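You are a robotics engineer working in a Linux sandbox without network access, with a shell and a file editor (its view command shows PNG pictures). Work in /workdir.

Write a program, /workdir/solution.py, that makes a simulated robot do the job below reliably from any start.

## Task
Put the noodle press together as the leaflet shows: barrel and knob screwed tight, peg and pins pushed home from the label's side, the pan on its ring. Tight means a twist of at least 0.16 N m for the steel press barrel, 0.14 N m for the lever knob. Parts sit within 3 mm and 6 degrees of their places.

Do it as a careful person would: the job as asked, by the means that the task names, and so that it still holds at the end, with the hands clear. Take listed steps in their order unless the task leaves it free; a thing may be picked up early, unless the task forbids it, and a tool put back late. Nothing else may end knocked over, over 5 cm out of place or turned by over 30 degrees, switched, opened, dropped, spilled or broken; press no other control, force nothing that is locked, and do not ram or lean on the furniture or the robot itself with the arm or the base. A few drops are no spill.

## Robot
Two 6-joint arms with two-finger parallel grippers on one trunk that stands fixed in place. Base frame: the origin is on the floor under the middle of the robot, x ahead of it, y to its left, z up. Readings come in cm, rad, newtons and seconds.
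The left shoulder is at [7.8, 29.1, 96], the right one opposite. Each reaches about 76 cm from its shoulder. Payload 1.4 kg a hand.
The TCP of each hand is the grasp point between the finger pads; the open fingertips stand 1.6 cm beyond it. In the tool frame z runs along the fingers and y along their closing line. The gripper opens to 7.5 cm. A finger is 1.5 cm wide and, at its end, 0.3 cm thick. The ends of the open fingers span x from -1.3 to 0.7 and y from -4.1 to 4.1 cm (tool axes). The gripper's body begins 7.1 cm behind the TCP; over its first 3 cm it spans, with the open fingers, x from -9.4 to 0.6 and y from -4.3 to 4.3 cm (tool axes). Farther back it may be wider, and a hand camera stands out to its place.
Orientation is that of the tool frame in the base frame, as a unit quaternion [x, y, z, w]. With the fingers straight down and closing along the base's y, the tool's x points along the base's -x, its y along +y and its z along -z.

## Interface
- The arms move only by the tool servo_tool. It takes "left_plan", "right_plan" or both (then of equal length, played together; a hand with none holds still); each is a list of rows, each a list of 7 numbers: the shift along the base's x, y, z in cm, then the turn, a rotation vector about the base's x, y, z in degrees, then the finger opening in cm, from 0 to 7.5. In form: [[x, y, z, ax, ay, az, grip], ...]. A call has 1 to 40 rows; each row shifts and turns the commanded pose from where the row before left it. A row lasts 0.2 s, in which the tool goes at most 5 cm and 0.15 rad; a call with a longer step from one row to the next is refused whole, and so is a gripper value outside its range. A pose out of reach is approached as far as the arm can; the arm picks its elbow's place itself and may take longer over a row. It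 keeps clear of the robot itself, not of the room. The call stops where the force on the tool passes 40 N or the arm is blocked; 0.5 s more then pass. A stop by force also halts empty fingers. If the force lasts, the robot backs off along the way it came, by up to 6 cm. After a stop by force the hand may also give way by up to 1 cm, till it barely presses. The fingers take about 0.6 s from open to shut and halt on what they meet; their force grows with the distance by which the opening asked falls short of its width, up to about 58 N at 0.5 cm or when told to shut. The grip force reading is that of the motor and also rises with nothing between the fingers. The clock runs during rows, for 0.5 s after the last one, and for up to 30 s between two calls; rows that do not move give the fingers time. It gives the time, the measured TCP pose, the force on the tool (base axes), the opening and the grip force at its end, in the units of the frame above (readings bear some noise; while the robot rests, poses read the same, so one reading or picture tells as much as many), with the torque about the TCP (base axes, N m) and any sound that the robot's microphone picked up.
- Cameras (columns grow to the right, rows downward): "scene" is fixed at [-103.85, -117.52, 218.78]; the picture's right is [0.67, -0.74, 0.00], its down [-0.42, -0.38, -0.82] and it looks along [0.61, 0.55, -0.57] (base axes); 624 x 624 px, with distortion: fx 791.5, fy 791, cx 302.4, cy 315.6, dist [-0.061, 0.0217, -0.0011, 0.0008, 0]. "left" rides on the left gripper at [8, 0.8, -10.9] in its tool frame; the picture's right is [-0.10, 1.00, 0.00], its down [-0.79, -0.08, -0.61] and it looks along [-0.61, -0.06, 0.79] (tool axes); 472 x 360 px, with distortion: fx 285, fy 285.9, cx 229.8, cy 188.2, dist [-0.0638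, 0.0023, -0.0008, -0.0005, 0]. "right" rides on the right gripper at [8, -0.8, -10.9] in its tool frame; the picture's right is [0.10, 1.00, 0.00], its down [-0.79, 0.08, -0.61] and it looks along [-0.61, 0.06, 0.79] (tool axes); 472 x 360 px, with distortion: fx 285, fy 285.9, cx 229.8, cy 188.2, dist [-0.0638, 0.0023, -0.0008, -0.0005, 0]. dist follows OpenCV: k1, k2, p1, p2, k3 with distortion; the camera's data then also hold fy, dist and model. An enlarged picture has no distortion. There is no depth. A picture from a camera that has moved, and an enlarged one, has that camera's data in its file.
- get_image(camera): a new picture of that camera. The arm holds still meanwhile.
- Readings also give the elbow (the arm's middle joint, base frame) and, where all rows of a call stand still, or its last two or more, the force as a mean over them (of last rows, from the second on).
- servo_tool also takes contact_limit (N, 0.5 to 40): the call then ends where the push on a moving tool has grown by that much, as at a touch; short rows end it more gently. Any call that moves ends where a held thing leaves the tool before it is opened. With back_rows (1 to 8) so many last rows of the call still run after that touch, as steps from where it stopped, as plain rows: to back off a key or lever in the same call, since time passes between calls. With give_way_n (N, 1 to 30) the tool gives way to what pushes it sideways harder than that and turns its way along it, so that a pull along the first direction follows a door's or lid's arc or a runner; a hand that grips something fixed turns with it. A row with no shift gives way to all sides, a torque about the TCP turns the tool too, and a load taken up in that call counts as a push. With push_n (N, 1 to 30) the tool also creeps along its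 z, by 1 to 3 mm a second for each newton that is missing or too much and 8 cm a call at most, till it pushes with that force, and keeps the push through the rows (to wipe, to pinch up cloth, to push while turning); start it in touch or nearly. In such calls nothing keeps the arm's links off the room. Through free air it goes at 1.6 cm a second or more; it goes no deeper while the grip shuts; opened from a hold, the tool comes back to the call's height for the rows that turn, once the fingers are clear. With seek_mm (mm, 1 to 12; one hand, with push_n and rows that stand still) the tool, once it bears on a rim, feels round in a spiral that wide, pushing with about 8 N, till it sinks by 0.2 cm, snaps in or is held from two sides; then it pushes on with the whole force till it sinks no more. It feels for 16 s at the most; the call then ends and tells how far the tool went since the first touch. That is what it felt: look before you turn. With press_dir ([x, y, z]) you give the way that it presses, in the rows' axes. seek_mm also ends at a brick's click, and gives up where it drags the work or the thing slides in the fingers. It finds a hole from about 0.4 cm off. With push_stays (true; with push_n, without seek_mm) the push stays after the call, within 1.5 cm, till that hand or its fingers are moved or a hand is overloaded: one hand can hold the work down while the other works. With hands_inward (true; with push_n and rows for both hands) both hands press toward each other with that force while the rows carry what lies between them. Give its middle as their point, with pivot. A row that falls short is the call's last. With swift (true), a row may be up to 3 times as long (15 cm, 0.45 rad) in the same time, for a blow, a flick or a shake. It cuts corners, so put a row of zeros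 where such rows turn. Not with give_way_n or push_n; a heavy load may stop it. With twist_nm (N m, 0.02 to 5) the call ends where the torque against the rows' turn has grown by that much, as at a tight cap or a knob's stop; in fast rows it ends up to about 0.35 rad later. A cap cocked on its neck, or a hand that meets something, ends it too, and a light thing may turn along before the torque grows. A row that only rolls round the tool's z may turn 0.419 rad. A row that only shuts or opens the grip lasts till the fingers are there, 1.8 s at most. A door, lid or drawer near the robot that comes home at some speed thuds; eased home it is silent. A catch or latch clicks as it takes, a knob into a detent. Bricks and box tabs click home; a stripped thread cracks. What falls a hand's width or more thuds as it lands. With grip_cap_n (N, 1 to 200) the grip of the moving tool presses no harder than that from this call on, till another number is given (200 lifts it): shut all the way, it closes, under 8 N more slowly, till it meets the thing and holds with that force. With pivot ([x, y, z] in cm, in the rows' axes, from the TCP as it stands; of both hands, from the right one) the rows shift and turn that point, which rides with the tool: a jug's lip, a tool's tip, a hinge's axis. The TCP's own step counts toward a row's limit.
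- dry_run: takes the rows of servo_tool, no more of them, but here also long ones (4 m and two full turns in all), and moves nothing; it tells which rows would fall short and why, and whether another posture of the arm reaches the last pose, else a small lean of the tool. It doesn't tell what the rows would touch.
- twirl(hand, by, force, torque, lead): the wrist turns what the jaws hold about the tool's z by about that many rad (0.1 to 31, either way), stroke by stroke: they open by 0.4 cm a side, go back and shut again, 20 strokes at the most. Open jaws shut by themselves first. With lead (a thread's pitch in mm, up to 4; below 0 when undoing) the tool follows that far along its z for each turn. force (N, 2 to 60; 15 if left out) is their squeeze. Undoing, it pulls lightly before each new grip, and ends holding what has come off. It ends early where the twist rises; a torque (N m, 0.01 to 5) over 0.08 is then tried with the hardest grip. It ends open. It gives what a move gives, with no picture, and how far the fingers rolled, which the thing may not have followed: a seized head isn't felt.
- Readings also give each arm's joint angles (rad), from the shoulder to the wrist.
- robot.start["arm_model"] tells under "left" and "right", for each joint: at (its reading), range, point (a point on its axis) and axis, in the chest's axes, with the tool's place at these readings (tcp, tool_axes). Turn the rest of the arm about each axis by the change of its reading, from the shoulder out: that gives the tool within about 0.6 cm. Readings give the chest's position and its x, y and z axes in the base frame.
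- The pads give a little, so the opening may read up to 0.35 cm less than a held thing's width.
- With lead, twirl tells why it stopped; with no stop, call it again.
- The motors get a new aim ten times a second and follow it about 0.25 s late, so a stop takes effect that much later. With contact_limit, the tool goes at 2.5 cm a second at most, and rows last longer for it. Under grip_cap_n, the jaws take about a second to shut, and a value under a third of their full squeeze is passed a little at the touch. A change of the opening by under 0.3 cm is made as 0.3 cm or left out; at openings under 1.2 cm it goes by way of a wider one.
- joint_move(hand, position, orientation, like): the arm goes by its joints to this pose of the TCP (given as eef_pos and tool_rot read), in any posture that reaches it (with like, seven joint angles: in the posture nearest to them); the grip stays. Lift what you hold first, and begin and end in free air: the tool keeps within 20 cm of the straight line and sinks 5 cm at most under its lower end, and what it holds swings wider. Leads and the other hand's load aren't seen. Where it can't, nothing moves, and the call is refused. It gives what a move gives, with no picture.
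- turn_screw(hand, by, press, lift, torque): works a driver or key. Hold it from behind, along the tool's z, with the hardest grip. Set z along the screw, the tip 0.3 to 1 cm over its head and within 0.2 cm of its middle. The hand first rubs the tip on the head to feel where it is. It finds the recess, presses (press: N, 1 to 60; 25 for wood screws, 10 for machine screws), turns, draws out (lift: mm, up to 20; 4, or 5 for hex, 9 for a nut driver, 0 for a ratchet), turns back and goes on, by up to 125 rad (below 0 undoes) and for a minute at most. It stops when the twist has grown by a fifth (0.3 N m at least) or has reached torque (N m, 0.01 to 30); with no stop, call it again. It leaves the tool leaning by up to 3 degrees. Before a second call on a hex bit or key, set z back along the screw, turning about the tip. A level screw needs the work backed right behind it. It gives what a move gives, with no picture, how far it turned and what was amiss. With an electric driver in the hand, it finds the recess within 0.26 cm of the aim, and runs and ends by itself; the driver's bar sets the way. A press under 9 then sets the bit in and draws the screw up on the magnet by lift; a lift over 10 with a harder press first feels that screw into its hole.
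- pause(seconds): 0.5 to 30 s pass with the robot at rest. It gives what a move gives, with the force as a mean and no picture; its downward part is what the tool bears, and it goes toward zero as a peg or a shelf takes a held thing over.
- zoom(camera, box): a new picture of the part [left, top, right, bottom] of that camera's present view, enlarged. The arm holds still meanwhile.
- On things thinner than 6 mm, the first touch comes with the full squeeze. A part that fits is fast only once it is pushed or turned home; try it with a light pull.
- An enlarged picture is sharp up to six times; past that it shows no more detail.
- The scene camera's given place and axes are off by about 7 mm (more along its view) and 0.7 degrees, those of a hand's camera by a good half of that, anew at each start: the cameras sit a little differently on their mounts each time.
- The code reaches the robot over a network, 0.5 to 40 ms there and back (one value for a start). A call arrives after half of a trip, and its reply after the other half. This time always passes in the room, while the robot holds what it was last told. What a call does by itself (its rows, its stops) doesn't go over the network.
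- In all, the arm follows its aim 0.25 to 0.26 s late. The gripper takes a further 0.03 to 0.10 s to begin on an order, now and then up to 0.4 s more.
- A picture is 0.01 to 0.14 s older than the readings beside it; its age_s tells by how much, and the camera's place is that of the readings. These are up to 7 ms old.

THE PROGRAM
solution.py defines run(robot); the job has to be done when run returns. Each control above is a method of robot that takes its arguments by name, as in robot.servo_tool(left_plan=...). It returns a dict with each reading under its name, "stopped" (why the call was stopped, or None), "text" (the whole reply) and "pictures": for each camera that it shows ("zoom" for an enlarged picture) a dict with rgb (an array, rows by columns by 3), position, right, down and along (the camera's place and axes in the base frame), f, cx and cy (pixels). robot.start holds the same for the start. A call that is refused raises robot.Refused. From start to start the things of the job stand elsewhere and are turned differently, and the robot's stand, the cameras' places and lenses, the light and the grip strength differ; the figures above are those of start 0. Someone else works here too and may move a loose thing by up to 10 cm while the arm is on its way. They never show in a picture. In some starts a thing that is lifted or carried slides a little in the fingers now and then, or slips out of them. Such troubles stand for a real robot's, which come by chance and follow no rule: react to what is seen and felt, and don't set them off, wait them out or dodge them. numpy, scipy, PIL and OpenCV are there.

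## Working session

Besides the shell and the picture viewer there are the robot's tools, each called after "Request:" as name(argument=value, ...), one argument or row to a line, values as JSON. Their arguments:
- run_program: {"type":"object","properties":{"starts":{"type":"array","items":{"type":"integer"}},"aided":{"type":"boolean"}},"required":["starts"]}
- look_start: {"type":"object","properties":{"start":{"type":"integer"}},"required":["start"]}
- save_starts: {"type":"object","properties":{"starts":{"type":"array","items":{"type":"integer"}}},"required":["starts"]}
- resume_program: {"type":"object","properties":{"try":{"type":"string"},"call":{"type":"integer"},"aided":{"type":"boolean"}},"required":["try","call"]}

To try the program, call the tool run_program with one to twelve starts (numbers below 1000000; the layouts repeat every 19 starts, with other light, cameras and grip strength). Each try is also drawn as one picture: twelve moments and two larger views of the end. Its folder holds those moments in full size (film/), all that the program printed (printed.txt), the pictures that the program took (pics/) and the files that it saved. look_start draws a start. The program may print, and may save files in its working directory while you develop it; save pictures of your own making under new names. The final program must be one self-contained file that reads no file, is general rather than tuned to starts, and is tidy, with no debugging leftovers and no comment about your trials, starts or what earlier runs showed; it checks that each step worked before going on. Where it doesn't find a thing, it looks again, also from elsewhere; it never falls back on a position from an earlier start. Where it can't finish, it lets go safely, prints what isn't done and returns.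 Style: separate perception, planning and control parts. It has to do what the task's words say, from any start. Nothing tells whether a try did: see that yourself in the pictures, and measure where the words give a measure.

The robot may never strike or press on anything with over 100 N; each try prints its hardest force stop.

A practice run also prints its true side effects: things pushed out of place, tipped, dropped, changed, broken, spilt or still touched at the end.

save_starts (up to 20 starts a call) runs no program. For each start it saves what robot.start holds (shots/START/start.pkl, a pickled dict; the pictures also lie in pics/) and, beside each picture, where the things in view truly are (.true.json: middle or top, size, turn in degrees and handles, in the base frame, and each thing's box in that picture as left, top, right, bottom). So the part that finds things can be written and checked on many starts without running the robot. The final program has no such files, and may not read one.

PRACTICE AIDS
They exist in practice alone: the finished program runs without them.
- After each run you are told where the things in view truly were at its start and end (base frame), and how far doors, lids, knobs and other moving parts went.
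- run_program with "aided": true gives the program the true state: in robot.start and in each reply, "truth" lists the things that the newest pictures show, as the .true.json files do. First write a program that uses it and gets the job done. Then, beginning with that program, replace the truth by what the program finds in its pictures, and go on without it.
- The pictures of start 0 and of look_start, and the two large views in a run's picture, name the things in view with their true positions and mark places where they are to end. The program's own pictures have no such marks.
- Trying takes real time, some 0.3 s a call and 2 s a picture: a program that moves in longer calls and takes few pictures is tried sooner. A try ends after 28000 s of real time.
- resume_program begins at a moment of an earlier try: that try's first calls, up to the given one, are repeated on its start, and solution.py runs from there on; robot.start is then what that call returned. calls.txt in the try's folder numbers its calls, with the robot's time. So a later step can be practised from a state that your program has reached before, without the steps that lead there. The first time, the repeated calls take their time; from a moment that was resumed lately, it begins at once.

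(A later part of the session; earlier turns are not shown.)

```bash
cd /workdir && wc -l src/* && cat dev/exp1.py && cat dev/sub.py
```

```text
   305 src/a_geometry.py
   127 src/b_kinematics.py
   404 src/c1_vision.py
   231 src/c2_finder.py
    79 src/d_room.py
   714 src/e_plan.py
   250 src/f_control.py
   740 src/g_job.py
  2850 total
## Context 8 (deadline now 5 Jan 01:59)
Run 027 (12 starts 38..56, ~1 h real, 12k tokens of output): only 54 (and maybe 42) finished. Failures: 2nd upright not going in (38,39,45), peg blocked (39), knob falls at regrip (40,51,56), knob >20 strokes (42,54), pan 'off seat' loops (42,54), far head refind (44), die refind (55), pins drop (54,56), pin near trunk (49), pin/stand (46).
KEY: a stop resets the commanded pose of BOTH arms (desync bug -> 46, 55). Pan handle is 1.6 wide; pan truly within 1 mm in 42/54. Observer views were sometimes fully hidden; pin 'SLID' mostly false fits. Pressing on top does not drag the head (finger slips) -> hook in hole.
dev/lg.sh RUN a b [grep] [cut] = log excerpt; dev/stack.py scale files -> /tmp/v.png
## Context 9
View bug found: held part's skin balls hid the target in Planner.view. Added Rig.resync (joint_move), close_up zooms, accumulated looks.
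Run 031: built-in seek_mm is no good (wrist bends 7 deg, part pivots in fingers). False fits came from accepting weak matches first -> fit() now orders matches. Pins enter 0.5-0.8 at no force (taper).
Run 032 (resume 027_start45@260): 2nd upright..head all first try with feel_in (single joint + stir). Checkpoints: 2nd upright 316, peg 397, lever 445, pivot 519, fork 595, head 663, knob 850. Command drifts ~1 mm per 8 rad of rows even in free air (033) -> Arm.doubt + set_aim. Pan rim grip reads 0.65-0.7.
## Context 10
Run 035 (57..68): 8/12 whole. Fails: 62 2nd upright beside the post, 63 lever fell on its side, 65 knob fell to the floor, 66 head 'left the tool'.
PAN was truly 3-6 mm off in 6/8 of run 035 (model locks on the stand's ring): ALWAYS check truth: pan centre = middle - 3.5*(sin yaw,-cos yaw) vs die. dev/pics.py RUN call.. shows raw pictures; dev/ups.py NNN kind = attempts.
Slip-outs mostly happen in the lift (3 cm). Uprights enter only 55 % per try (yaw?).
def run(robot):
    robot=Spy(robot); job=None
    try:
        if robot.start['time']>0: job=auto_restore(robot); upgrade(job)
        else:
            job=Job(robot); job.persist(job.take_stock)
            say([(b.kind,place_of(b.pose()).round(2)) for b in job.room.bodies],job.room.missing)
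            checkpoint(job,'cal')
        if not job.room.seated: job.persist(job.place_stand); checkpoint(job,'stand')
        for step in STEPS[len(job.done):]: job.persist(job.install,step); checkpoint(job,step.name)
    except Exception as e: say(traceback.format_exc()); print(repr(e))
    try:
        if len(job.done)==12: last_look(job)
        job.stand_back()
    except Exception as e: say(traceback.format_exc()); print(repr(e))
    print('END',DEV['calls'],len(job.done))
def last_look(job):
    arm=job.arms['left']; job.park(job.arms['right']); arm.grip=0.0
    job.go(arm,job.planner.view(arm,apply(job.room.stand.pose(),[(2,-4,12),(4,-5,4),(15,0,22)]),(42,55),[job.room.stand.pose()[:3,0],Z],lowest=15)); snap(job,'end',['left'])
def upgrade(job):
    if not hasattr(job,'done'): job.done=[s for s in STEPS if s.name in job.room.seated]
    job.planner.unrest=0.0
    if not hasattr(job,'sights'):
        job.sights,job.focus,job.fast=[],None,False
    for a in job.arms.values():
        if not hasattr(a,'doubt'): a.doubt=2.0; a.bias=np.zeros(6)
def sub(f,a,b,n=1):
    f=f if '/' in f else __import__('glob').glob('/workdir/src/%s*'%f)[0]
    s=open(f).read(); assert s.count(a)>=1,(f,a)
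    if n==1: assert s.count(a)==1,(f,a,s.count(a))
    open(f,'w').write(s.replace(a,b))
def between(f,a,b,new):
    """replace from marker a up to (not including) marker b (None = end of file)"""
    f=f if '/' in f else __import__('glob').glob('/workdir/src/%s*'%f)[0]
    s=open(f).read(); assert s.count(a)==1,(f,a,s.count(a)); i=s.index(a); j=len(s) if b is None else s.index(b,i+1)
    open(f,'w').write(s[:i]+new+s[j:])
```

```bash
cd /workdir && cat src/g_job.py
```

```text
# ======================================================================================
# The job
# ======================================================================================

WEIGHTS = {"die": 2.2, "barrel": 2.2, "pan": 1.5, "upright": 0.6, "lever": 0.6, "plunger": 0.5}
TIGHT = 0.38
GRIPPED = ("peg", "pin", "plunger")
PLAY = {"upright": spread6(0.03, (0.6, 0.6, 0.5)), "plunger": spread6(0.04, (0.3, 0.3, 2.5)),
        "lever": spread6((0.15, 0.06, 0.04), (0.5, 0.2, 0.4))}
SEATED_SPREAD = {"peg": spread6((0.05, 0.8, 0.05), 0.5), "pin": spread6((0.08, 0.8, 0.08), 0.8),
                 "pan": spread6((0.3, 0.3, 0.02), (0.1, 0.1, 3))}


def say(*words):
    print(*words)


class Job:
    def __init__(self, robot):
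        self.rig, self.room = Rig(robot), Room()
        self.arms = self.rig.arms
        self.planner = Planner(self.room, self.arms)
        self.done, self.sights, self.focus, self.fast = [], [], None, False

    # ---- moving about

    def go(self, arm, q):
        other = self.rig.other(arm)
        if not arm.held and arm.width > arm.grip + 1:
            self.rig.set_grip(arm, arm.grip)
        try:
            corners = self.planner.path(arm, q, other.joints())
        except Stuck:
            if np.abs(other.joints() - PARKED).max() < 0.1:
                raise
            self.park(other)
            corners = self.planner.path(arm, q, other.joints())
        self.rig.travel(arm, corners)

    def park(self, arm):
        if np.abs(arm.joints() - PARKED).max() > 0.1:
            self.rig.travel(arm, self.planner.path(arm, PARKED, self.rig.other(arm).joints()))

    def rise(self, arm):
        """Bring the hand above all that may stand on the bench, by the way that it has most room on."""
        tool, lid = arm.tool(), Space(arm, [(UNSEEN, np.eye(4), 0.0)], None, arm.width)
        if lid.gaps(arm.joints()) > 1.0:
            return
        known = self.planner.space(arm, arm.width, other=self.rig.other(arm).joints(), load=True, unseen=False)
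        q = arm.joints() + self.planner.random.normal(size=(3000, 6)) * (0.15, 0.4, 0.4, 0.5, 0.3, 0.3)
        q = q[known.room(q) > 0.1]
        q = q[np.minimum(lid.gaps(q), known.gaps(q)) > 1.5]
        costs = norm((arm.calibration.forward(q) - tool)[:, :2, 3]) + 4 * norm(q - arm.joints())
        for goal in q[np.argsort(costs)[:40]]:
            gaps = known.gaps(straight(arm.joints(), goal))
            if gaps.min() > min(gaps[0] - 0.1, FREE):
                return self.rig.travel(arm, [arm.joints(), goal])
        self.rig.travel(arm, find_path(known, arm.joints(), q[costs.argmin()] if len(q) else PARKED))

    def begin_way(self, arm, way):
        """Go to the first pose of a way, with the other arm clear of all of it."""
        other, q = self.rig.other(arm), arm.calibration.inverse(way)
        if np.isnan(q).any():
            raise Stuck("out of the %s arm's reach" % arm.hand)
        space = self.planner.space(arm, 7.5, self.room.bodies, other.joints(), load=True)
        if space.gaps(q, bench=False).min() < 2.0:
            self.park(other)
        self.go(arm, q[0])

    # ---- looking

    def survey(self, count, area=REACH_AREA):
        """Pictures of an area of the bench, taken from above all that may stand on it."""
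        pictures = []
        for arm in self.arms.values():
            points = area[SIDE[arm.hand] * (area[:, 1] - 14) > -10 - 20 * (len(area) < 500)]
            if len(points) and not arm.held:
                self.park(self.rig.other(arm))
                arm.grip = 0.0
                for q in self.planner.survey(arm, at_height(points[::len(points) // 250 + 1], BENCH), count):
                    self.go(arm, q)
                    pictures.append(self.rig.picture(arm.hand))
        return pictures

    def study_stand(self, pose, count=6):
        """Pictures of the stand from many postures of each arm."""
        pictures = []
        for arm in list(self.arms.values())[::-1]:
            self.park(self.rig.other(arm))
            shun = []
            for along in np.resize([-5.0, 0.0, 5.0], count):
                self.go(arm, self.planner.view(arm, apply(pose, [(along, 0, 10)]), (22, 45), shun[-2:], lowest=25, roam=True))
                pictures.append(self.rig.picture(arm.hand))
                shun.append(pictures[-1].pose()[:3, 2])
        return pictures

    def take_stock(self):
        """Calibrate the arms on the stand, then find the bench and all things on it."""
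        room = self.room
        for _ in range(3):
            overview = self.survey(9)
            guesses = rough_stands(overview)
            if not guesses:
                continue
            closer = self.study_stand(guesses[0])
            stand, agreement = calibrate(closer, rough_stands(closer) + guesses)
            say("calibrated", agreement)
            if agreement.min() > 0.4 and agreement.mean() > 0.58:
                break
        else:
            raise Stuck("the stand can't be made out")
        if any(m.count > 100 and m.quality < 0.3 for m in adjust(closer + overview, [stand])):
            say("survey anew")
            overview = self.survey(9)
        pictures = closer + overview
        room.stand, room.bodies = stand, [stand]
        room.map_bench(Finder(pictures, [stand]).bench())
        room.seek(pictures, upset=False)
        adjust(pictures, room.bodies)

    def search(self):
        """Look for missing things: first around their last places, then all over the bench."""
        room = self.room
        for count in (3, 4, 9, 9):
            if not room.missing or room.stand is None:
                return
            say("search", room.missing, count)
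            for arm in self.arms.values():
                self.rise(arm)
            area = REACH_AREA
            if room.last_seen and count < 9:
                area = area[norm(area[:, None] - np.array(room.last_seen)[:, :2]).min(1) < 5 * count]
            pictures = self.survey(count, area)
            room.check(pictures)
            room.seek(pictures, upset=True)
            say("found", [(b.kind, place_of(b.pose()), b.pose()[2, 2].round(2)) for b in room.bodies[-2:]])
        if "stand" in room.missing:
            raise Stuck("can't find the stand")
        say("GIVEN UP", room.missing)
        room.missing, room.last_seen = [], []

    def refind(self, body, pictures, spread=0.6, angle=4.0):
        """Fit a thing on the bench anew; tells how far it was off, in cm."""
        before, fits = body.pose(), []
        for widen in (1, 2.5, 4):
            stand_on_bench(body, before, on_top(spread * widen, angle * widen, lean=0.5))
            quality, count = fit(pictures, [body], self.room.bodies)[body]
            say("refind", body.kind, round(quality, 2), count, body.error.value[[0, 1, 2, 5]])
            fits.append((quality * (count > 25) - 0.025 * (widen - 1), body.pose()))
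            if fits[-1][0] > 0.6:
                break
        quality, pose = max(fits, key=lambda f: f[0])
        stand_on_bench(body, pose if quality > 0.45 else before, on_top(spread, angle))
        if quality <= 0.45:
            self.room.lose(body)
        self.room.check(pictures)
        if self.room.missing:
            raise Stuck("the %s is not where it was" % self.room.missing[0])
        return norm(apply(body.pose(), body.shape.skin) - apply(before, body.shape.skin)).max()

    # ---- taking and putting down

    def close_on(self, transfer):
        """From before a thing, go in and shut the fingers on it."""
        arm, body = transfer.arm, transfer.body
        tool, before = body.pose() @ transfer.grasp, arm.grip
        self.rig.glide(arm, backed(tool, 2.5))
        self.rig.glide(arm, tool, pace=0.8)
        self.rig.settle(arm, tool, within=0.16, angle=2.0, along=0.13, tries=3)
        self.rig.set_grip(arm, 0.0)
        say("grip", body.kind, arm.hand, arm.width, pose_error(arm.tool(), tool))
        if not max(transfer.width - 0.55, 0.3 * transfer.width) < arm.width < transfer.width + 0.3:
            self.rig.set_grip(arm, before)
            self.rig.glide(arm, backed(tool, 5.0))
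            raise Stuck("missed the " + body.kind)

    def grip(self, transfer):
        arm, body = transfer.arm, transfer.body
        arm.grip = opening(transfer.width)
        self.begin_way(arm, bench_ways(body.pose() @ transfer.grasp)[:3])
        if self.refind(body, [self.rig.picture(arm.hand)]) > 1.5:
            raise Stuck("the %s has moved" % body.kind)
        self.close_on(transfer)

    def take_up(self, transfer):
        arm, body = transfer.arm, transfer.body
        off = untwist(inv(arm.tool()) @ body.pose() @ transfer.grasp) * (1, 0, 1, 0, 1, 0)
        body.put(twist(off), HELD_SPREAD, inv(transfer.grasp), arm)
        arm.held, arm.weight, arm.held_width = body, WEIGHTS.get(body.kind, 0.2), transfer.width

    def pick(self, transfer):
        self.grip(transfer)
        self.take_up(transfer)
        self.rig.glide(transfer.arm, moved(transfer.arm.tool(), 3.5 * Z), pace=0.9)

    def check_hold(self, arm, pictures):
        """See how the part sits in the fingers; tells how far it has slid, in cm."""
        body = arm.held
        before = body.local()
        quality = fit_held(pictures, body, self.room.bodies)
        slid = norm(apply(body.local(), body.shape.skin) - apply(before, body.shape.skin)).max()
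        say("hold" if slid < 0.7 else "SLID", body.kind, quality, slid, untwist(body.local() @ inv(before)), "down", -arm.tool()[2, :3])
        return slid

    def let_go(self, arm, room=2.2, back=5.5):
        self.rig.relax(arm)
        arm.held = None
        self.rig.set_grip(arm, min(arm.width + room, 7.5))
        self.rig.glide(arm, backed(arm.tool(), back))

    def put_down(self, arm, spot):
        body = arm.held
        self.begin_way(arm, bench_ways(spot @ inv(body.local()))[::-1])
        self.check_hold(arm, [self.rig.picture(arm.hand)])
        tool, foot = spot @ inv(body.local()), apply(body.local(), np.zeros(3))
        self.rig.glide(arm, moved(tool, 0.6 * Z))
        self.rig.settle(arm, moved(tool, 0.6 * Z), foot, within=0.4, angle=0.8, along=0.2, tries=3)
        self.rig.glide(arm, moved(arm.tool(), (tool[2, 3] - arm.tool()[2, 3] - 0.25) * Z), pace=0.3, free=False)
        stand_on_bench(body, moved(spot, np.r_[(arm.tool() - tool)[:2, 3], 0]), on_top(0.3, 3))
        self.let_go(arm)
        self.refind(body, [self.rig.picture(arm.hand)])

    def put_away(self, arm):
        transfer = self.planner.relay(arm.held, self.next_step(arm.held), place_of(self.room.stand.pose())[None])
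        if transfer is None:
            raise Stuck("no place for the " + arm.held.kind)
        self.put_down(arm, transfer.spot)

    def next_step(self, body):
        return next(s for s in STEPS if s.kind == body.kind and s.name not in self.room.seated)

    def pull_nearer(self, body, arm, way, touch):
        arm.grip = 0.0
        self.begin_way(arm, way)
        before = body.middle()
        if self.refind(body, [self.rig.picture(arm.hand)]) > 1.5:
            raise Stuck("the %s has moved" % body.kind)
        way = moved(way, body.middle() - before)
        pull = (way[3] - way[1])[:3, 3]
        self.rig.glide(arm, moved(way[1], 0.6 * Z), pace=0.8)
        self.rig.settle(arm, moved(way[1], 0.6 * Z), touch, within=0.25, angle=3.0, along=0.3, tries=3)
        for tool, force in ((way[1], -3.5 * Z), (way[3], -3.5 * Z + 1.5 * unit(pull))):
            self.rig.press({arm: (self.rig.line(arm, [moved(tool, -0.2 * Z)], 0.6), arm.wrench(force, touch))})
            say("pull", body.kind, arm.hand, pose_error(tool, arm.tool(), touch)[:3], arm.force)
        stand_on_bench(body, moved(body.pose(), pull), on_top(1.0, 10))
        self.rig.relax(arm)
        self.rig.glide(arm, moved(arm.tool(), 4 * Z))
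        self.refind(body, [self.rig.picture(arm.hand)], 1.0, 10)

    def relay(self, body, keep_out, waiting=()):
        """Put a part elsewhere on the bench; failing that, move one that hems it in, or pull it nearer."""
        for leeway in (0.0, 0.35, 0.7):
            transfer = self.planner.relay(body, self.next_step(body), keep_out, waiting, leeway)
            if transfer:
                say("relay", body.kind, transfer.arm.hand, place_of(transfer.spot), transfer.cost, leeway)
                self.pick(transfer)
                return self.put_down(transfer.arm, transfer.spot)
            if leeway == 0.35:
                blockers = [b for b in self.planner.blockers(body) if b not in waiting]
                if blockers:
                    return self.relay(blockers[0], keep_out, (*waiting, body))
                slide = self.planner.slide(body)
                if slide:
                    return self.pull_nearer(body, *slide)
        raise Stuck("no way to take the " + body.kind)

    # ---- moving the stand

    def drag(self, transfer, places):
        """Slide the stand by its post, stretch by stretch, with a look after each."""
        arm, stand = transfer.arm, self.room.stand
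        self.grip(transfer)
        grasp = inv(stand.pose()) @ arm.tool()
        for stretch in np.array_split(places[1:], len(places) // 7 + 1) + [places[-1:]]:
            try:
                path = self.rig.line(arm, bench_poses(stretch) @ grasp, pace=1.5)
                tools = arm.calibration.forward(np.vstack([arm.joints(), path]))
                self.rig.press({arm: (path, sliding_wrenches(tools @ inv(grasp), tools[:, :3, 3])[1:])})
            except Stuck:
                break
            finally:
                stand_on_bench(stand, on_bench(*place_of(arm.tool() @ inv(grasp))), on_top(0.7, 4, lean=1.0))
            quality, _ = fit([self.rig.picture(arm.hand)], [stand], self.room.bodies)[stand]
            say("drag lag", pose_error(arm.tool(), tools[-1]), arm.width, quality, stand.error.value)
            place = place_of(stand.pose())
            stand_on_bench(stand, on_bench(*place), on_top(0.7, 4))
            grasp = inv(stand.pose()) @ arm.tool()
            if (quality < 0.35 or norm((place - stretch[-1])[:2]) + 15 * abs(wrap(place[2] - stretch[-1][2])) > 4
                    or norm(grasp[:3, 3] - transfer.grasp[:3, 3]) > 0.9 or arm.width > transfer.width + 0.35):
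                break
        self.let_go(arm)
        self.refind(stand, [self.rig.picture(arm.hand)])

    def place_stand(self):
        for _ in range(20):
            if self.planner.stand_is_placed():
                return
            places, blocking = self.planner.stand_route()
            blocking = blocking or self.planner.shadowed()
            say("route", places[0], len(places), [b.kind for b in blocking])
            if blocking:
                self.relay(blocking[0], places)
            else:
                self.drag(*self.planner.strokes(places, first_only=True)[0])

    # ---- putting a part into the press

    def fetch(self, step):
        """Take up a step's part in a grasp that serves at the press, from a better place if need be."""
< truncated lines 312-466 >
...l())[3:]) / DEG, "F", in_stand(self, arm.force))
            sliding = force if before - short > 0.3 else sliding
            most = sliding + step.firm if short < 0.2 else 24.0 if short < step.depth - 0.7 else 10.0
            if before - short < 0.1 and force >= most or short < 0.3 and not step.firm:
                break
            force = np.clip(force + min(5 * (short - aim - 0.15), 4) + 4 * (short < 0.2), 0, max(most, force))
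        if step.snug.any() and short < 0.3:
            self.rig.glide(arm, moved(arm.tool(), self.room.stand.pose()[:3, :3] @ step.snug), pace=0.2, free=False)
        return short < 0.35

    def back_up(self, arm, step):
        """Bring the other hand's fingertips to the far face of the press; gives its pose and their point."""
        other, stand, inward = self.rig.other(arm), self.room.stand, self.inward(step)
        tool, touch = self.planner.backing(other, step, arm.calibration.inverse(self.way(arm, step)[0][1:]))
        other.grip = BACKINGS[step.name][1]
        self.go(other, other.calibration.inverse(moved(tool, 4.0 * inward)))
        self.rig.glide(other, moved(tool, 1.5 * inward), pace=0.8)
        other.stance.slack.spread = spread6(0.3, 0.4)
        seen = fit([self.rig.picture(other.hand)], [stand, *self.room.seated.values()], self.room.bodies, [other.stance.slack], fixed=True)
        say("backer", [(round(q, 2), n) for q, n in seen.values()], other.stance.slack.value, (inv(stand.pose()) @ tool)[:3, :3].T.ravel())
        tool = tool @ inv(twist(other.stance.slack.value))
        self.rig.glide(other, moved(tool, 0.3 * inward), pace=0.5)
        self.rig.settle(other, moved(tool, 0.2 * inward), touch, within=0.25, angle=2.0, axis=inward, along=0.15, tries=3)
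        return tool, touch

    def drive(self, arm, step):
        """Push a peg or pin in while the other hand pushes back; tells whether it is seen to be home."""
        (*_, goal), tip = self.way(arm, step)
        other, inward, short = self.rig.other(arm), self.inward(step), self.shortfall(arm, step)
        tool, touch = self.back_up(arm, step)
        force, balance, sliding = 0.0, 0.0, 0.0
        try:
            for _ in range(60):
                before, target = short, moved(goal, -max(short - 0.5, -0.3) * inward)
                self.rig.press({arm: (self.rig.line(arm, [target], 0.3), arm.wrench(force * inward, tip)),
                                other: (other.joints()[None], other.wrench(-max(force + balance, 0) * inward, touch))})
                miss = pose_error(arm.tool(), goal, tip)[:3]
                yielded = pose_error(tool, other.tool(), touch)[:3] @ inward
                short = miss @ inward + max(yielded, 0) * (force > 3)
                say("drive", force, balance, "at", in_stand(self, -miss), in_stand(self, pose_error(goal, arm.tool())[3:]) / DEG, "F", in_stand(self, arm.force),
                    "back", in_stand(self, pose_error(tool, other.tool(), touch)[:3]), "F", in_stand(self, other.force))
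                balance = np.clip(balance + 4 * (yielded - np.clip(yielded, -0.35, 0.15)) * (force > 0), -3, 5)
                stalled = before - short < 0.2
                if stalled and force >= (max(sliding + 6, 12) if short < 0.25 else 28):
                    break
                if norm(np.cross(miss, inward)) > 0.8 or yielded > 1.2:
                    break
                force, sliding = force + 2.0 * stalled, force if short > 0.5 else sliding
        finally:
            self.rig.relax(arm, other)
            self.rig.glide(other, moved(other.tool(), 4.0 * inward), free=False)
        self.look_anew(arm, step, step.seat[:3, 3] - 0.3 * step.inward)
        return self.shortfall(arm, step) < 0.17

    def is_caught(self, arm):
        """Whether the held part withstands a light shove to either side."""
        places, along = [], self.room.stand.pose()[:3, 0]
        self.rig.relax(arm)
        for target in [moved(arm.tool(), d * along) for d in (0.9, -0.9, 0.0)]:
            self.rig.glide(arm, target, pace=0.5, free=False)
            places.append(arm.tool()[:3, 3] @ along)
        say("caught?", places[0] - places[1])
        return places[0] - places[1] < 0.9

    def screw(self, arm, step):
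        """Turn the part on stroke by stroke till it withstands the tightening torque; tells whether the thread took."""
        body, goal = arm.held, self.way(arm, step)[0][-1]
        seat, grasp, down = goal @ body.local(), inv(body.local()), np.r_[-3 * Z, 0, 0, 0]
        self.park(self.rig.other(arm))
        back, on = self.planner.roll_range(arm, goal, arm.held_width + 1.6, [body])
        say("range", back, on)

        def rolled():
            return wrap(yaw_of(goal) - yaw_of(arm.tool()) - (back + on) / 2) + (back + on) / 2

        def arc(start, end, pace, height):
            angles = np.linspace(start, end, int(abs(end - start) / pace) + 2)
            return arm.calibration.inverse(np.array([moved(seat @ turn(Z, -a) @ grasp, height * Z) for a in angles]))

        def stroke(angles, **stops):
            """Turn on through some angles; tells whether the torque has come."""
            height = max((arm.tool() - goal)[2, 3], 0)
            for start, end in zip(angles, angles[1:]):
                self.rig.press({arm: (arc(start, end, 0.05, height)[1:], down)}, **stops)
                say('stroke at', pose_error(goal, arm.tool())[:3], 'roll %.3f' % rolled(), 'F', arm.force, 'T', arm.torque, 'w', arm.width)
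                if norm((arm.tool() - goal)[:2, 3]) > 1.0:
                    raise Stuck("the fingers walk off")
                if arm.torque[2] > TIGHT:
                    return True
            return False

        def resists():
            """Turn on as far as the wrist goes; where the robot stops for torque, try again slowly."""
            for _ in range(8):
                if rolled() > on - 0.15 or stroke(rolled() + 0.04 * np.arange(4)):
                    break
                with contextlib.suppress(Halted):
                    stroke(np.linspace(rolled(), on, 2 + int((on - rolled()) / 1.9)), twist_nm=0.2)
            return arm.torque[2] > TIGHT or rolled() < on - 0.15

        def regrip(angle):
            self.rig.relax(arm)
            self.rig.set_grip(arm, arm.held_width + 1.6)
            self.rig.follow({arm: arc(rolled(), angle, 0.12, 0.3)}, free=False)
            self.rig.set_aim(arm, arm.aim)
            self.rig.set_grip(arm, 0.0)
            if not arm.holds():
                raise Stuck("the %s has left the fingers" % body.kind)

        arm.weight = 0.0
        for count in range(int(60 / max(on - back, 1.0))):
            tightens = resists()
            if not count and not self.is_caught(arm):
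                return False
            self.fast = True
            if tightens:
                regrip(max(back, rolled() - 0.6))
                if stroke(rolled() + 0.035 * np.arange(8)):
                    return True
            regrip(back)
        raise Stuck("the %s does not tighten" % body.kind)

    def look_anew(self, arm, step, point=None):
        """After a touch, measure the held part afresh and from a new side."""
        self.watch(arm, step, point)
        self.sights = []
        self.look(arm, self.rig.other(arm))
        self.measure(arm, step, arm.held, HELD_SPREAD)

    def enter(self, arm, step):
        """Take the held part through one stage of its way, with new aims as long as it stays on the rim."""
        finish = self.screw if step.kind in SCREWED else self.drive if step.kind in DRIVEN else self.push_in
        for attempt in range(8):
            inward = self.inward(step)
            if not self.fast:
                self.aim(arm, step, np.cross(inward, self.planner.random.normal(size=3)) * 0.015 * attempt)
            passed = self.fast or self.feel_in(arm, step) or step.kind in SCREWED
            home = passed and finish(arm, step)
            say("inserted", step.name, passed, home, "short by", self.shortfall(arm, step))
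            self.fast = passed and step.kind in GRIPPED and self.shortfall(arm, step) < step.depth - 1.2
            if home or self.fast and attempt > 1 and self.shortfall(arm, step) < 0.5:
                return
            if not self.fast:
                self.rig.relax(arm)
                out = step.depth + step.hover + 0.2 - self.shortfall(arm, step)
                self.rig.glide(arm, moved(arm.tool(), -out * inward), pace=0.4, free=False)
                if step.kind in SCREWED:
                    self.line_up(arm, step)
                else:
                    self.look_anew(arm, step)
        raise Stuck("the %s does not go in" % step.name)

    def set_on(self, arm, step):
        """Lower a part that only rests on its place, with a look at each height; one that is down is just slid."""
        is_down = norm(pose_error(arm.tool(), self.way(arm, step)[0][-1])[:3]) < 1.5
        for height in (0.0,) if is_down else (0.7, 0.2, 0.0):
            (*_, goal), tip = self.way(arm, step)
            self.rig.glide(arm, moved(goal, height * Z), pace=0.6, free=height > 0)
            self.rig.settle(arm, moved(goal, height * Z), tip, within=0.06 + 0.2 * height, angle=1.3, along=0.2)
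            say("set on", height, in_stand(self, pose_error(goal, arm.tool(), tip)[:3]))
            if height:
                self.look(arm, self.rig.other(arm))
                self.measure(arm, step, arm.held, 0.5 * HELD_SPREAD)

    def insert(self, arm, step):
        """Take the held part to its seat and let go. On trouble, draw it out again unless it is fast."""
        try:
            if len(step.stages) > 1 and self.shortfall(arm, step.stages[0]) > 0.3:
                self.enter(arm, step.stages[0])
                self.watch(arm, step)
            (self.set_on if step.kind == "pan" else self.enter)(arm, step)
        except (Stuck, self.rig.robot.Refused):
            self.rig.relax(*self.arms.values())
            if arm.held is None:
                raise
            if arm.holds() and not self.fast and (step.kind not in GRIPPED or self.shortfall(arm, step) > step.depth - 1.5):
                self.rig.glide(arm, *self.room.stand.pose() @ step.route[1::-1] @ inv(arm.held.local()), free=False)
            else:
                self.release(arm, step)
            raise
        self.release(arm, step)

    def release(self, arm, step):
        short = np.clip(self.shortfall(arm, step), 0, step.depth) * (step.kind not in SCREWED)
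        arm.held.put(moved(step.seat, -short * step.inward), spread6(0.3, 3), carrier=self.room.stand)
        self.room.seated[step.name] = arm.held
        self.let_go(arm, step.opening, 4.0)

    def inspect(self, arm, step):
        """Look at a part in the press, if need be from several sides; gives how far it is off its seat, in cm."""
        body, looks, self.sights = self.room.seated[step.name], [], []
        believed = body.local()
        for attempt in range(3):
            if attempt or step.kind in SCREWED + DRIVEN + ("pan",):
                self.watch(arm, step, apply(believed, np.zeros(3) if step.kind in DRIVEN else body.shape.middle))
            body.put(believed, SEATED_SPREAD.get(step.kind, spread6(0.3, 3)), carrier=self.room.stand)
            self.look(*[self.rig.other(arm)] if attempt else self.arms.values())
            quality = self.measure(arm, step, body, body.error.spread * (1 + (attempt and not looks)))
            turned = untwist(inv(step.seat) @ body.local())[3:] * (1, step.kind not in DRIVEN, step.kind not in SCREWED)
            middle = apply(body.local(), step.middle) - apply(step.seat, step.middle)
            say("inspect", step.name, quality, middle, turned / DEG)
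            if quality > 0.35:
                looks.append((max(norm(middle), norm(turned) / (18 * DEG)), body.local()))
                if looks[-1][0] < step.tolerance or len(looks) == 2:
                    break
        if not looks:
            del self.room.seated[step.name]
            self.room.lose(body)
            raise Stuck("the %s is not in the press" % step.name)
        off, pose = min(looks, key=lambda look: look[0])
        body.put(pose, spread6(0.1, 1), carrier=self.room.stand)
        return off

    def retake(self, step):
        """Grip a part again that is in the press."""
        body = self.room.seated[step.name]
        transfer = self.planner.mending(body, step)
        arm = transfer.arm
        arm.grip = transfer.width + step.opening
        self.begin_way(arm, backed(body.pose() @ transfer.grasp, 4.0)[None])
        self.watch(arm, step, apply(body.local(), body.shape.middle))
        self.inspect(arm, step)
        self.close_on(transfer)
        self.take_up(transfer)
        del self.room.seated[step.name]
        return arm

    def install(self, step):
        """One try at a step; a part that is left off its seat is taken again on the next."""
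        mending = step.name in self.room.seated
        if mending:
            arm = self.retake(step)
        else:
            arm = next((a for a in self.arms.values() if a.held), None)
            if arm and arm.held.kind != step.kind:
                arm = self.put_away(arm)
            arm = arm or self.fetch(step)
            self.line_up(arm, step)
        self.fast = mending and (step.kind in GRIPPED and self.shortfall(arm, step) < step.depth - 0.7 or step.kind in SCREWED)
        self.insert(arm, step)
        if self.inspect(arm, step) > step.tolerance + 0.1 * mending * self.planner.unrest:
            raise Stuck("the %s is off its seat" % step.name)
        self.room.seated[step.name].put(step.seat, PLAY.get(step.kind, spread6(0.04, 0.3)), carrier=self.room.stand)
        self.done.append(step)

    # ---- the whole job

    def recover(self):
        """Press on nothing any more, and notice what has left the fingers."""
        self.rig.relax(*self.arms.values())
        for arm in self.arms.values():
            if arm.held and not arm.holds():
                self.room.lose(arm.held)
                arm.held = None

    def persist(self, action, *arguments, tries=10):
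        """Try something again and again, less choosy each time, and find what has gone missing in between."""
        for attempt in range(tries):
            self.planner.unrest = 0.5 * attempt
            try:
                if attempt:
                    self.recover()
                self.search()
                return action(*arguments)
            except (Stuck, self.rig.robot.Refused) as trouble:
                say("TROUBLE", trouble)
                if attempt == tries - 1:
                    raise

    def stand_back(self):
        """Put down what is still held, and take both hands away from the work."""
        for arm in self.arms.values():
            for action in (lambda: arm.held and self.put_away(arm), lambda: self.park(arm)):
                with contextlib.suppress(Stuck, self.rig.robot.Refused):
                    self.persist(action, tries=3)
```

```bash
cd /workdir && sed -n 308,470p src/g_job.py
```

```text
    # ---- putting a part into the press

    def fetch(self, step):
        """Take up a step's part in a grasp that serves at the press, from a better place if need be."""
        self.place_stand()
        for _ in range(5):
            bodies = [b for b in self.room.loose() if b.kind == step.kind]
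            if not bodies:
                self.room.missing.append(step.kind)
                raise Stuck("can't find the " + step.kind)
            transfers = [t for t in (self.planner.direct(b, step) for b in bodies) if t]
            if transfers:
                transfer = min(transfers, key=lambda t: t.cost)
                say("fetch", step.name, transfer.arm.hand, transfer.cost, transfer.grasp[:3, 2])
                self.pick(transfer)
                return transfer.arm
            self.relay(bodies[self.planner.random.integers(len(bodies))], place_of(self.room.stand.pose())[None])
        raise Stuck("no grasp of the %s reaches the press" % step.kind)

    def inward(self, step):
        return self.room.stand.pose()[:3, :3] @ step.inward

    def guidance(self, step):
        """How far the parts that guide a step stand off their places, where its part meets them."""
        tip = apply(step.way[1], step.tip)
        guides = [self.room.seated[name] for name in step.guides]
        offset = sum((apply(b.pivot @ twist(b.error.value) @ inv(b.pivot), tip) - tip for b in guides), np.zeros(3))
        return offset / max(len(guides), 1)

    def way(self, arm, step):
        """The tool's poses on its part's way into the press, and the part's tip on the tool."""
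        held = arm.held.local()
        return self.room.stand.pose() @ moved(step.way, self.guidance(step)) @ inv(held), apply(held, step.tip)

    def shortfall(self, arm, step):
        way, tip = self.way(arm, step)
        return pose_error(arm.tool(), way[-1], tip)[:3] @ self.inward(step)

    def watch(self, arm, step, point=None):
        """Bring the other hand's camera to where it sees the part meet the press, or a point of the press, from a new side."""
        other, inward = self.rig.other(arm), self.inward(step)
        way = self.way(arm, step)[0] if arm.held else np.array([arm.tool()] * 2)
        self.focus = apply(self.room.stand.pose(), apply(step.way[1], step.tip) if point is None else point)
        points = self.focus - np.outer([-0.2, 1.5, 4.0] if arm.held and step.kind in DRIVEN else [-0.1, 0.7, 1.7], inward)
        eyes = [(way[1] @ arm.camera)[:3, 3]] + [p.pose()[:3, 3] for p in self.sights if p.camera == other.hand][:1]
        other.grip = 0.0
        self.go(other, self.planner.view(other, points, (16, 40), [unit(self.focus - eye) for eye in eyes] + [0.6 * inward],
                                         [self.room.seated.get(step.name)], arm.calibration.inverse(way),
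                                         lowest=30 if step.kind == "pin" else 12))

    def look(self, *arms):
        """Add a picture and a close-up from each of these hands to the sights that still hold."""
        wide = [self.rig.picture(arm.hand) for arm in arms]
        earlier = [p for p in self.sights if not any(p.stance is arm.stance for arm in arms)]
        self.sights = wide + [self.rig.close_up(p, self.focus) for p in wide] + earlier[-4:]

    def measure(self, arm, step, body, spread):
        """Fit the press, the parts that guide a step, and its own part to the sights, all as one arm reads its pose."""
        stand, slacks = self.room.stand, [p.stance.slack for p in self.sights if p.camera != arm.hand]
        for slack in slacks:
            slack.spread = spread6(0.25, 0.4)
        stand_on_bench(stand, on_bench(*place_of(stand.pose())), spread6((0.4, 0.4, 0.2), (0.3, 0.3, 1.5)))
        body.loosen(spread)
        guides = [self.room.seated[name] for name in step.guides]
        found = fit(self.sights, [stand, *guides, body], self.room.bodies, slacks)
        say("measure", [(round(q, 2), n) for q, n in found.values()], "stand", stand.error.value, "part", body.error.value,
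            "slack", slacks[0].value, "guides", self.guidance(step))
        if found[stand][0] < 0.4:
            self.room.lose(stand)
            raise Stuck("the stand is not where it was")
        return found[body][0]

    def line_up(self, arm, step):
        """Bring the held part to wait before its place, in that of its like turns which suits the arm best."""
        stand, body, other = self.room.stand, arm.held, self.rig.other(arm)
        for _ in range(3):
            costs = self.planner.seat_costs(arm, step, body, inv(body.local())[None], np.array([arm.held_width]),
                                            stand.pose(), leeway=0.7 if step.kind in DRIVEN else 0.3)[0]
            say("line up", step.name, costs.min())
            if np.isinf(costs.min()):
                break
            body.rest = body.rest @ inv(SYMMETRY[step.kind][costs.argmin()])
            self.begin_way(arm, stand.pose() @ step.route @ inv(body.local()))
            self.sights = []
            self.watch(arm, step.stages[0])
            self.look(arm, other)
            slid = self.check_hold(arm, self.sights)
            if step.kind in SCREWED and body.local()[2, 2] > -np.cos(6 * DEG):
                break
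            if slid < 1.2:
                self.measure(arm, step.stages[0], body, HELD_SPREAD)
                return
        self.put_away(arm)
        raise Stuck("the %s sits badly in the fingers" % body.kind)

    def approach(self, arm, step, aside=np.zeros(3)):
        """One joint alone moves the tip along a sure line, as friction locks the others.

        Gives the pose to hover at, that joint's step for each cm inward, and the line's direction."""
        way, tip = self.way(arm, step)
        q = arm.calibration.inverse(moved(way[1], aside + (step.hover + 0.1) * self.inward(step)))
        if np.isnan(q).any():
            raise Stuck("out of the %s arm's reach" % arm.hand)
        slopes = jacobian(arm.hand, q, tip)[:3, :3].T
        joint = np.abs(unit(slopes) @ self.inward(step)).argmax()
        lead = np.eye(6)[joint] / (slopes[joint] @ self.inward(step))
        return arm.calibration.forward(q - (step.hover + 0.1) * lead), lead, unit(slopes[joint])

    def aim(self, arm, step, aside):
        """Bring the held part to hover right before its place."""
        for _ in range(4):
            (target, _, line), tip = self.approach(arm, step, aside), self.way(arm, step)[1]
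            if norm(pose_error(arm.tool(), target)[:3]) > 0.7:
                self.rig.glide(arm, target, pace=0.6)
            self.rig.settle(arm, target, tip, within=0.06, angle=1.1, axis=line, along=0.3)
            self.look(arm, self.rig.other(arm))
            self.measure(arm, step, arm.held, 0.5 * HELD_SPREAD)
            miss = pose_error(arm.tool(), self.approach(arm, step, aside)[0], self.way(arm, step)[1])
            say("miss", in_stand(self, miss[:3] - line * (miss[:3] @ line)), in_stand(self, miss[3:]) / DEG, "line", in_stand(self, line))
            if norm(np.cross(miss[:3], line)) < 0.11 and norm(miss[3:]) < 1.8 * DEG:
                break

    def feel_in(self, arm, step):
        """Bring the part's tip to the rim and, with a light stir if need be, past it; tells whether it has passed."""
        lead, inward, wanted = self.approach(arm, step)[1], self.inward(step), max(step.depth - 0.45, 0.1)
        short, lag = self.shortfall(arm, step), 0.0
        first = max(short - step.depth - 0.25, 0.1)
        self.rig.follow({arm: arm.joints() + np.outer([0.5, 1.0], first * lead)}, free=False)
        for _ in range(12):
            before, short = short, self.shortfall(arm, step)
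            lag = max(lag + 0.2 - (before - short), 0) * (short < step.depth + 0.15)
            say("feel", round(step.depth - short, 2), round(lag, 2), in_stand(self, pose_error(self.way(arm, step)[0][-1], arm.tool(), self.way(arm, step)[1])[:3]))
            if short < wanted or lag > 0.35:
                break
            self.rig.nudge(arm, 0.2 * lead)
        if short > wanted and step.kind not in SCREWED:
            sides = np.array([turn(inward, a)[:3, :3] @ np.cross(inward, self.room.stand.pose()[:3, 0]) for a in np.arange(20) * 0.7])
            forces = 1.3 * np.minimum(np.arange(20)[::-1, None] / 3, 1) * sides + 2.0 * inward * (step.kind not in DRIVEN)
            wrenches = np.array([arm.wrench(force, self.way(arm, step)[1]) for force in forces])
            self.rig.press({arm: (np.tile(arm.joints(), (len(forces), 1)), wrenches)})
            say("stirred", round(step.depth - self.shortfall(arm, step), 2), in_stand(self, pose_error(self.way(arm, step)[0][-1], arm.tool(), self.way(arm, step)[1])[:3]))
        if step.kind not in DRIVEN:
            return self.shortfall(arm, step) < max(wanted, 0.35)
        self.sights = []
        self.look(arm, self.rig.other(arm))
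        self.measure(arm, step, arm.held, 0.3 * HELD_SPREAD)
        miss = pose_error(arm.tool(), self.way(arm, step)[0][-1], self.way(arm, step)[1])[:3]
        say("seen", round(step.depth - miss @ inward, 2), in_stand(self, -miss))
        return miss @ inward < step.depth - 0.25 and norm(np.cross(miss, inward)) < 0.25

    def push_in(self, arm, step):
        """Advance a part that has passed the rim with as much force as it takes."""
        (*_, goal), tip = self.way(arm, step)
        inward, force, sliding, short = self.inward(step), 0.0, 0.0, self.shortfall(arm, step)
        for _ in range(24):
            before, aim = short, max(short - 1.2, -0.25)
            self.rig.press({arm: (self.rig.line(arm, [moved(goal, -aim * inward)], 0.4), arm.wrench(force * inward, tip))})
            short = self.shortfall(arm, step)
            say("push", round(force, 1), "at", in_stand(self, pose_error(goal, arm.tool(), tip)[:3]), in_stand(self, pose_error(goal, arm.tool())[3:]) / DEG, "F", in_stand(self, arm.force))
            sliding = force if before - short > 0.3 else sliding
            most = sliding + step.firm if short < 0.2 else 24.0 if short < step.depth - 0.7 else 10.0
            if before - short < 0.1 and force >= most or short < 0.3 and not step.firm:
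                break
```

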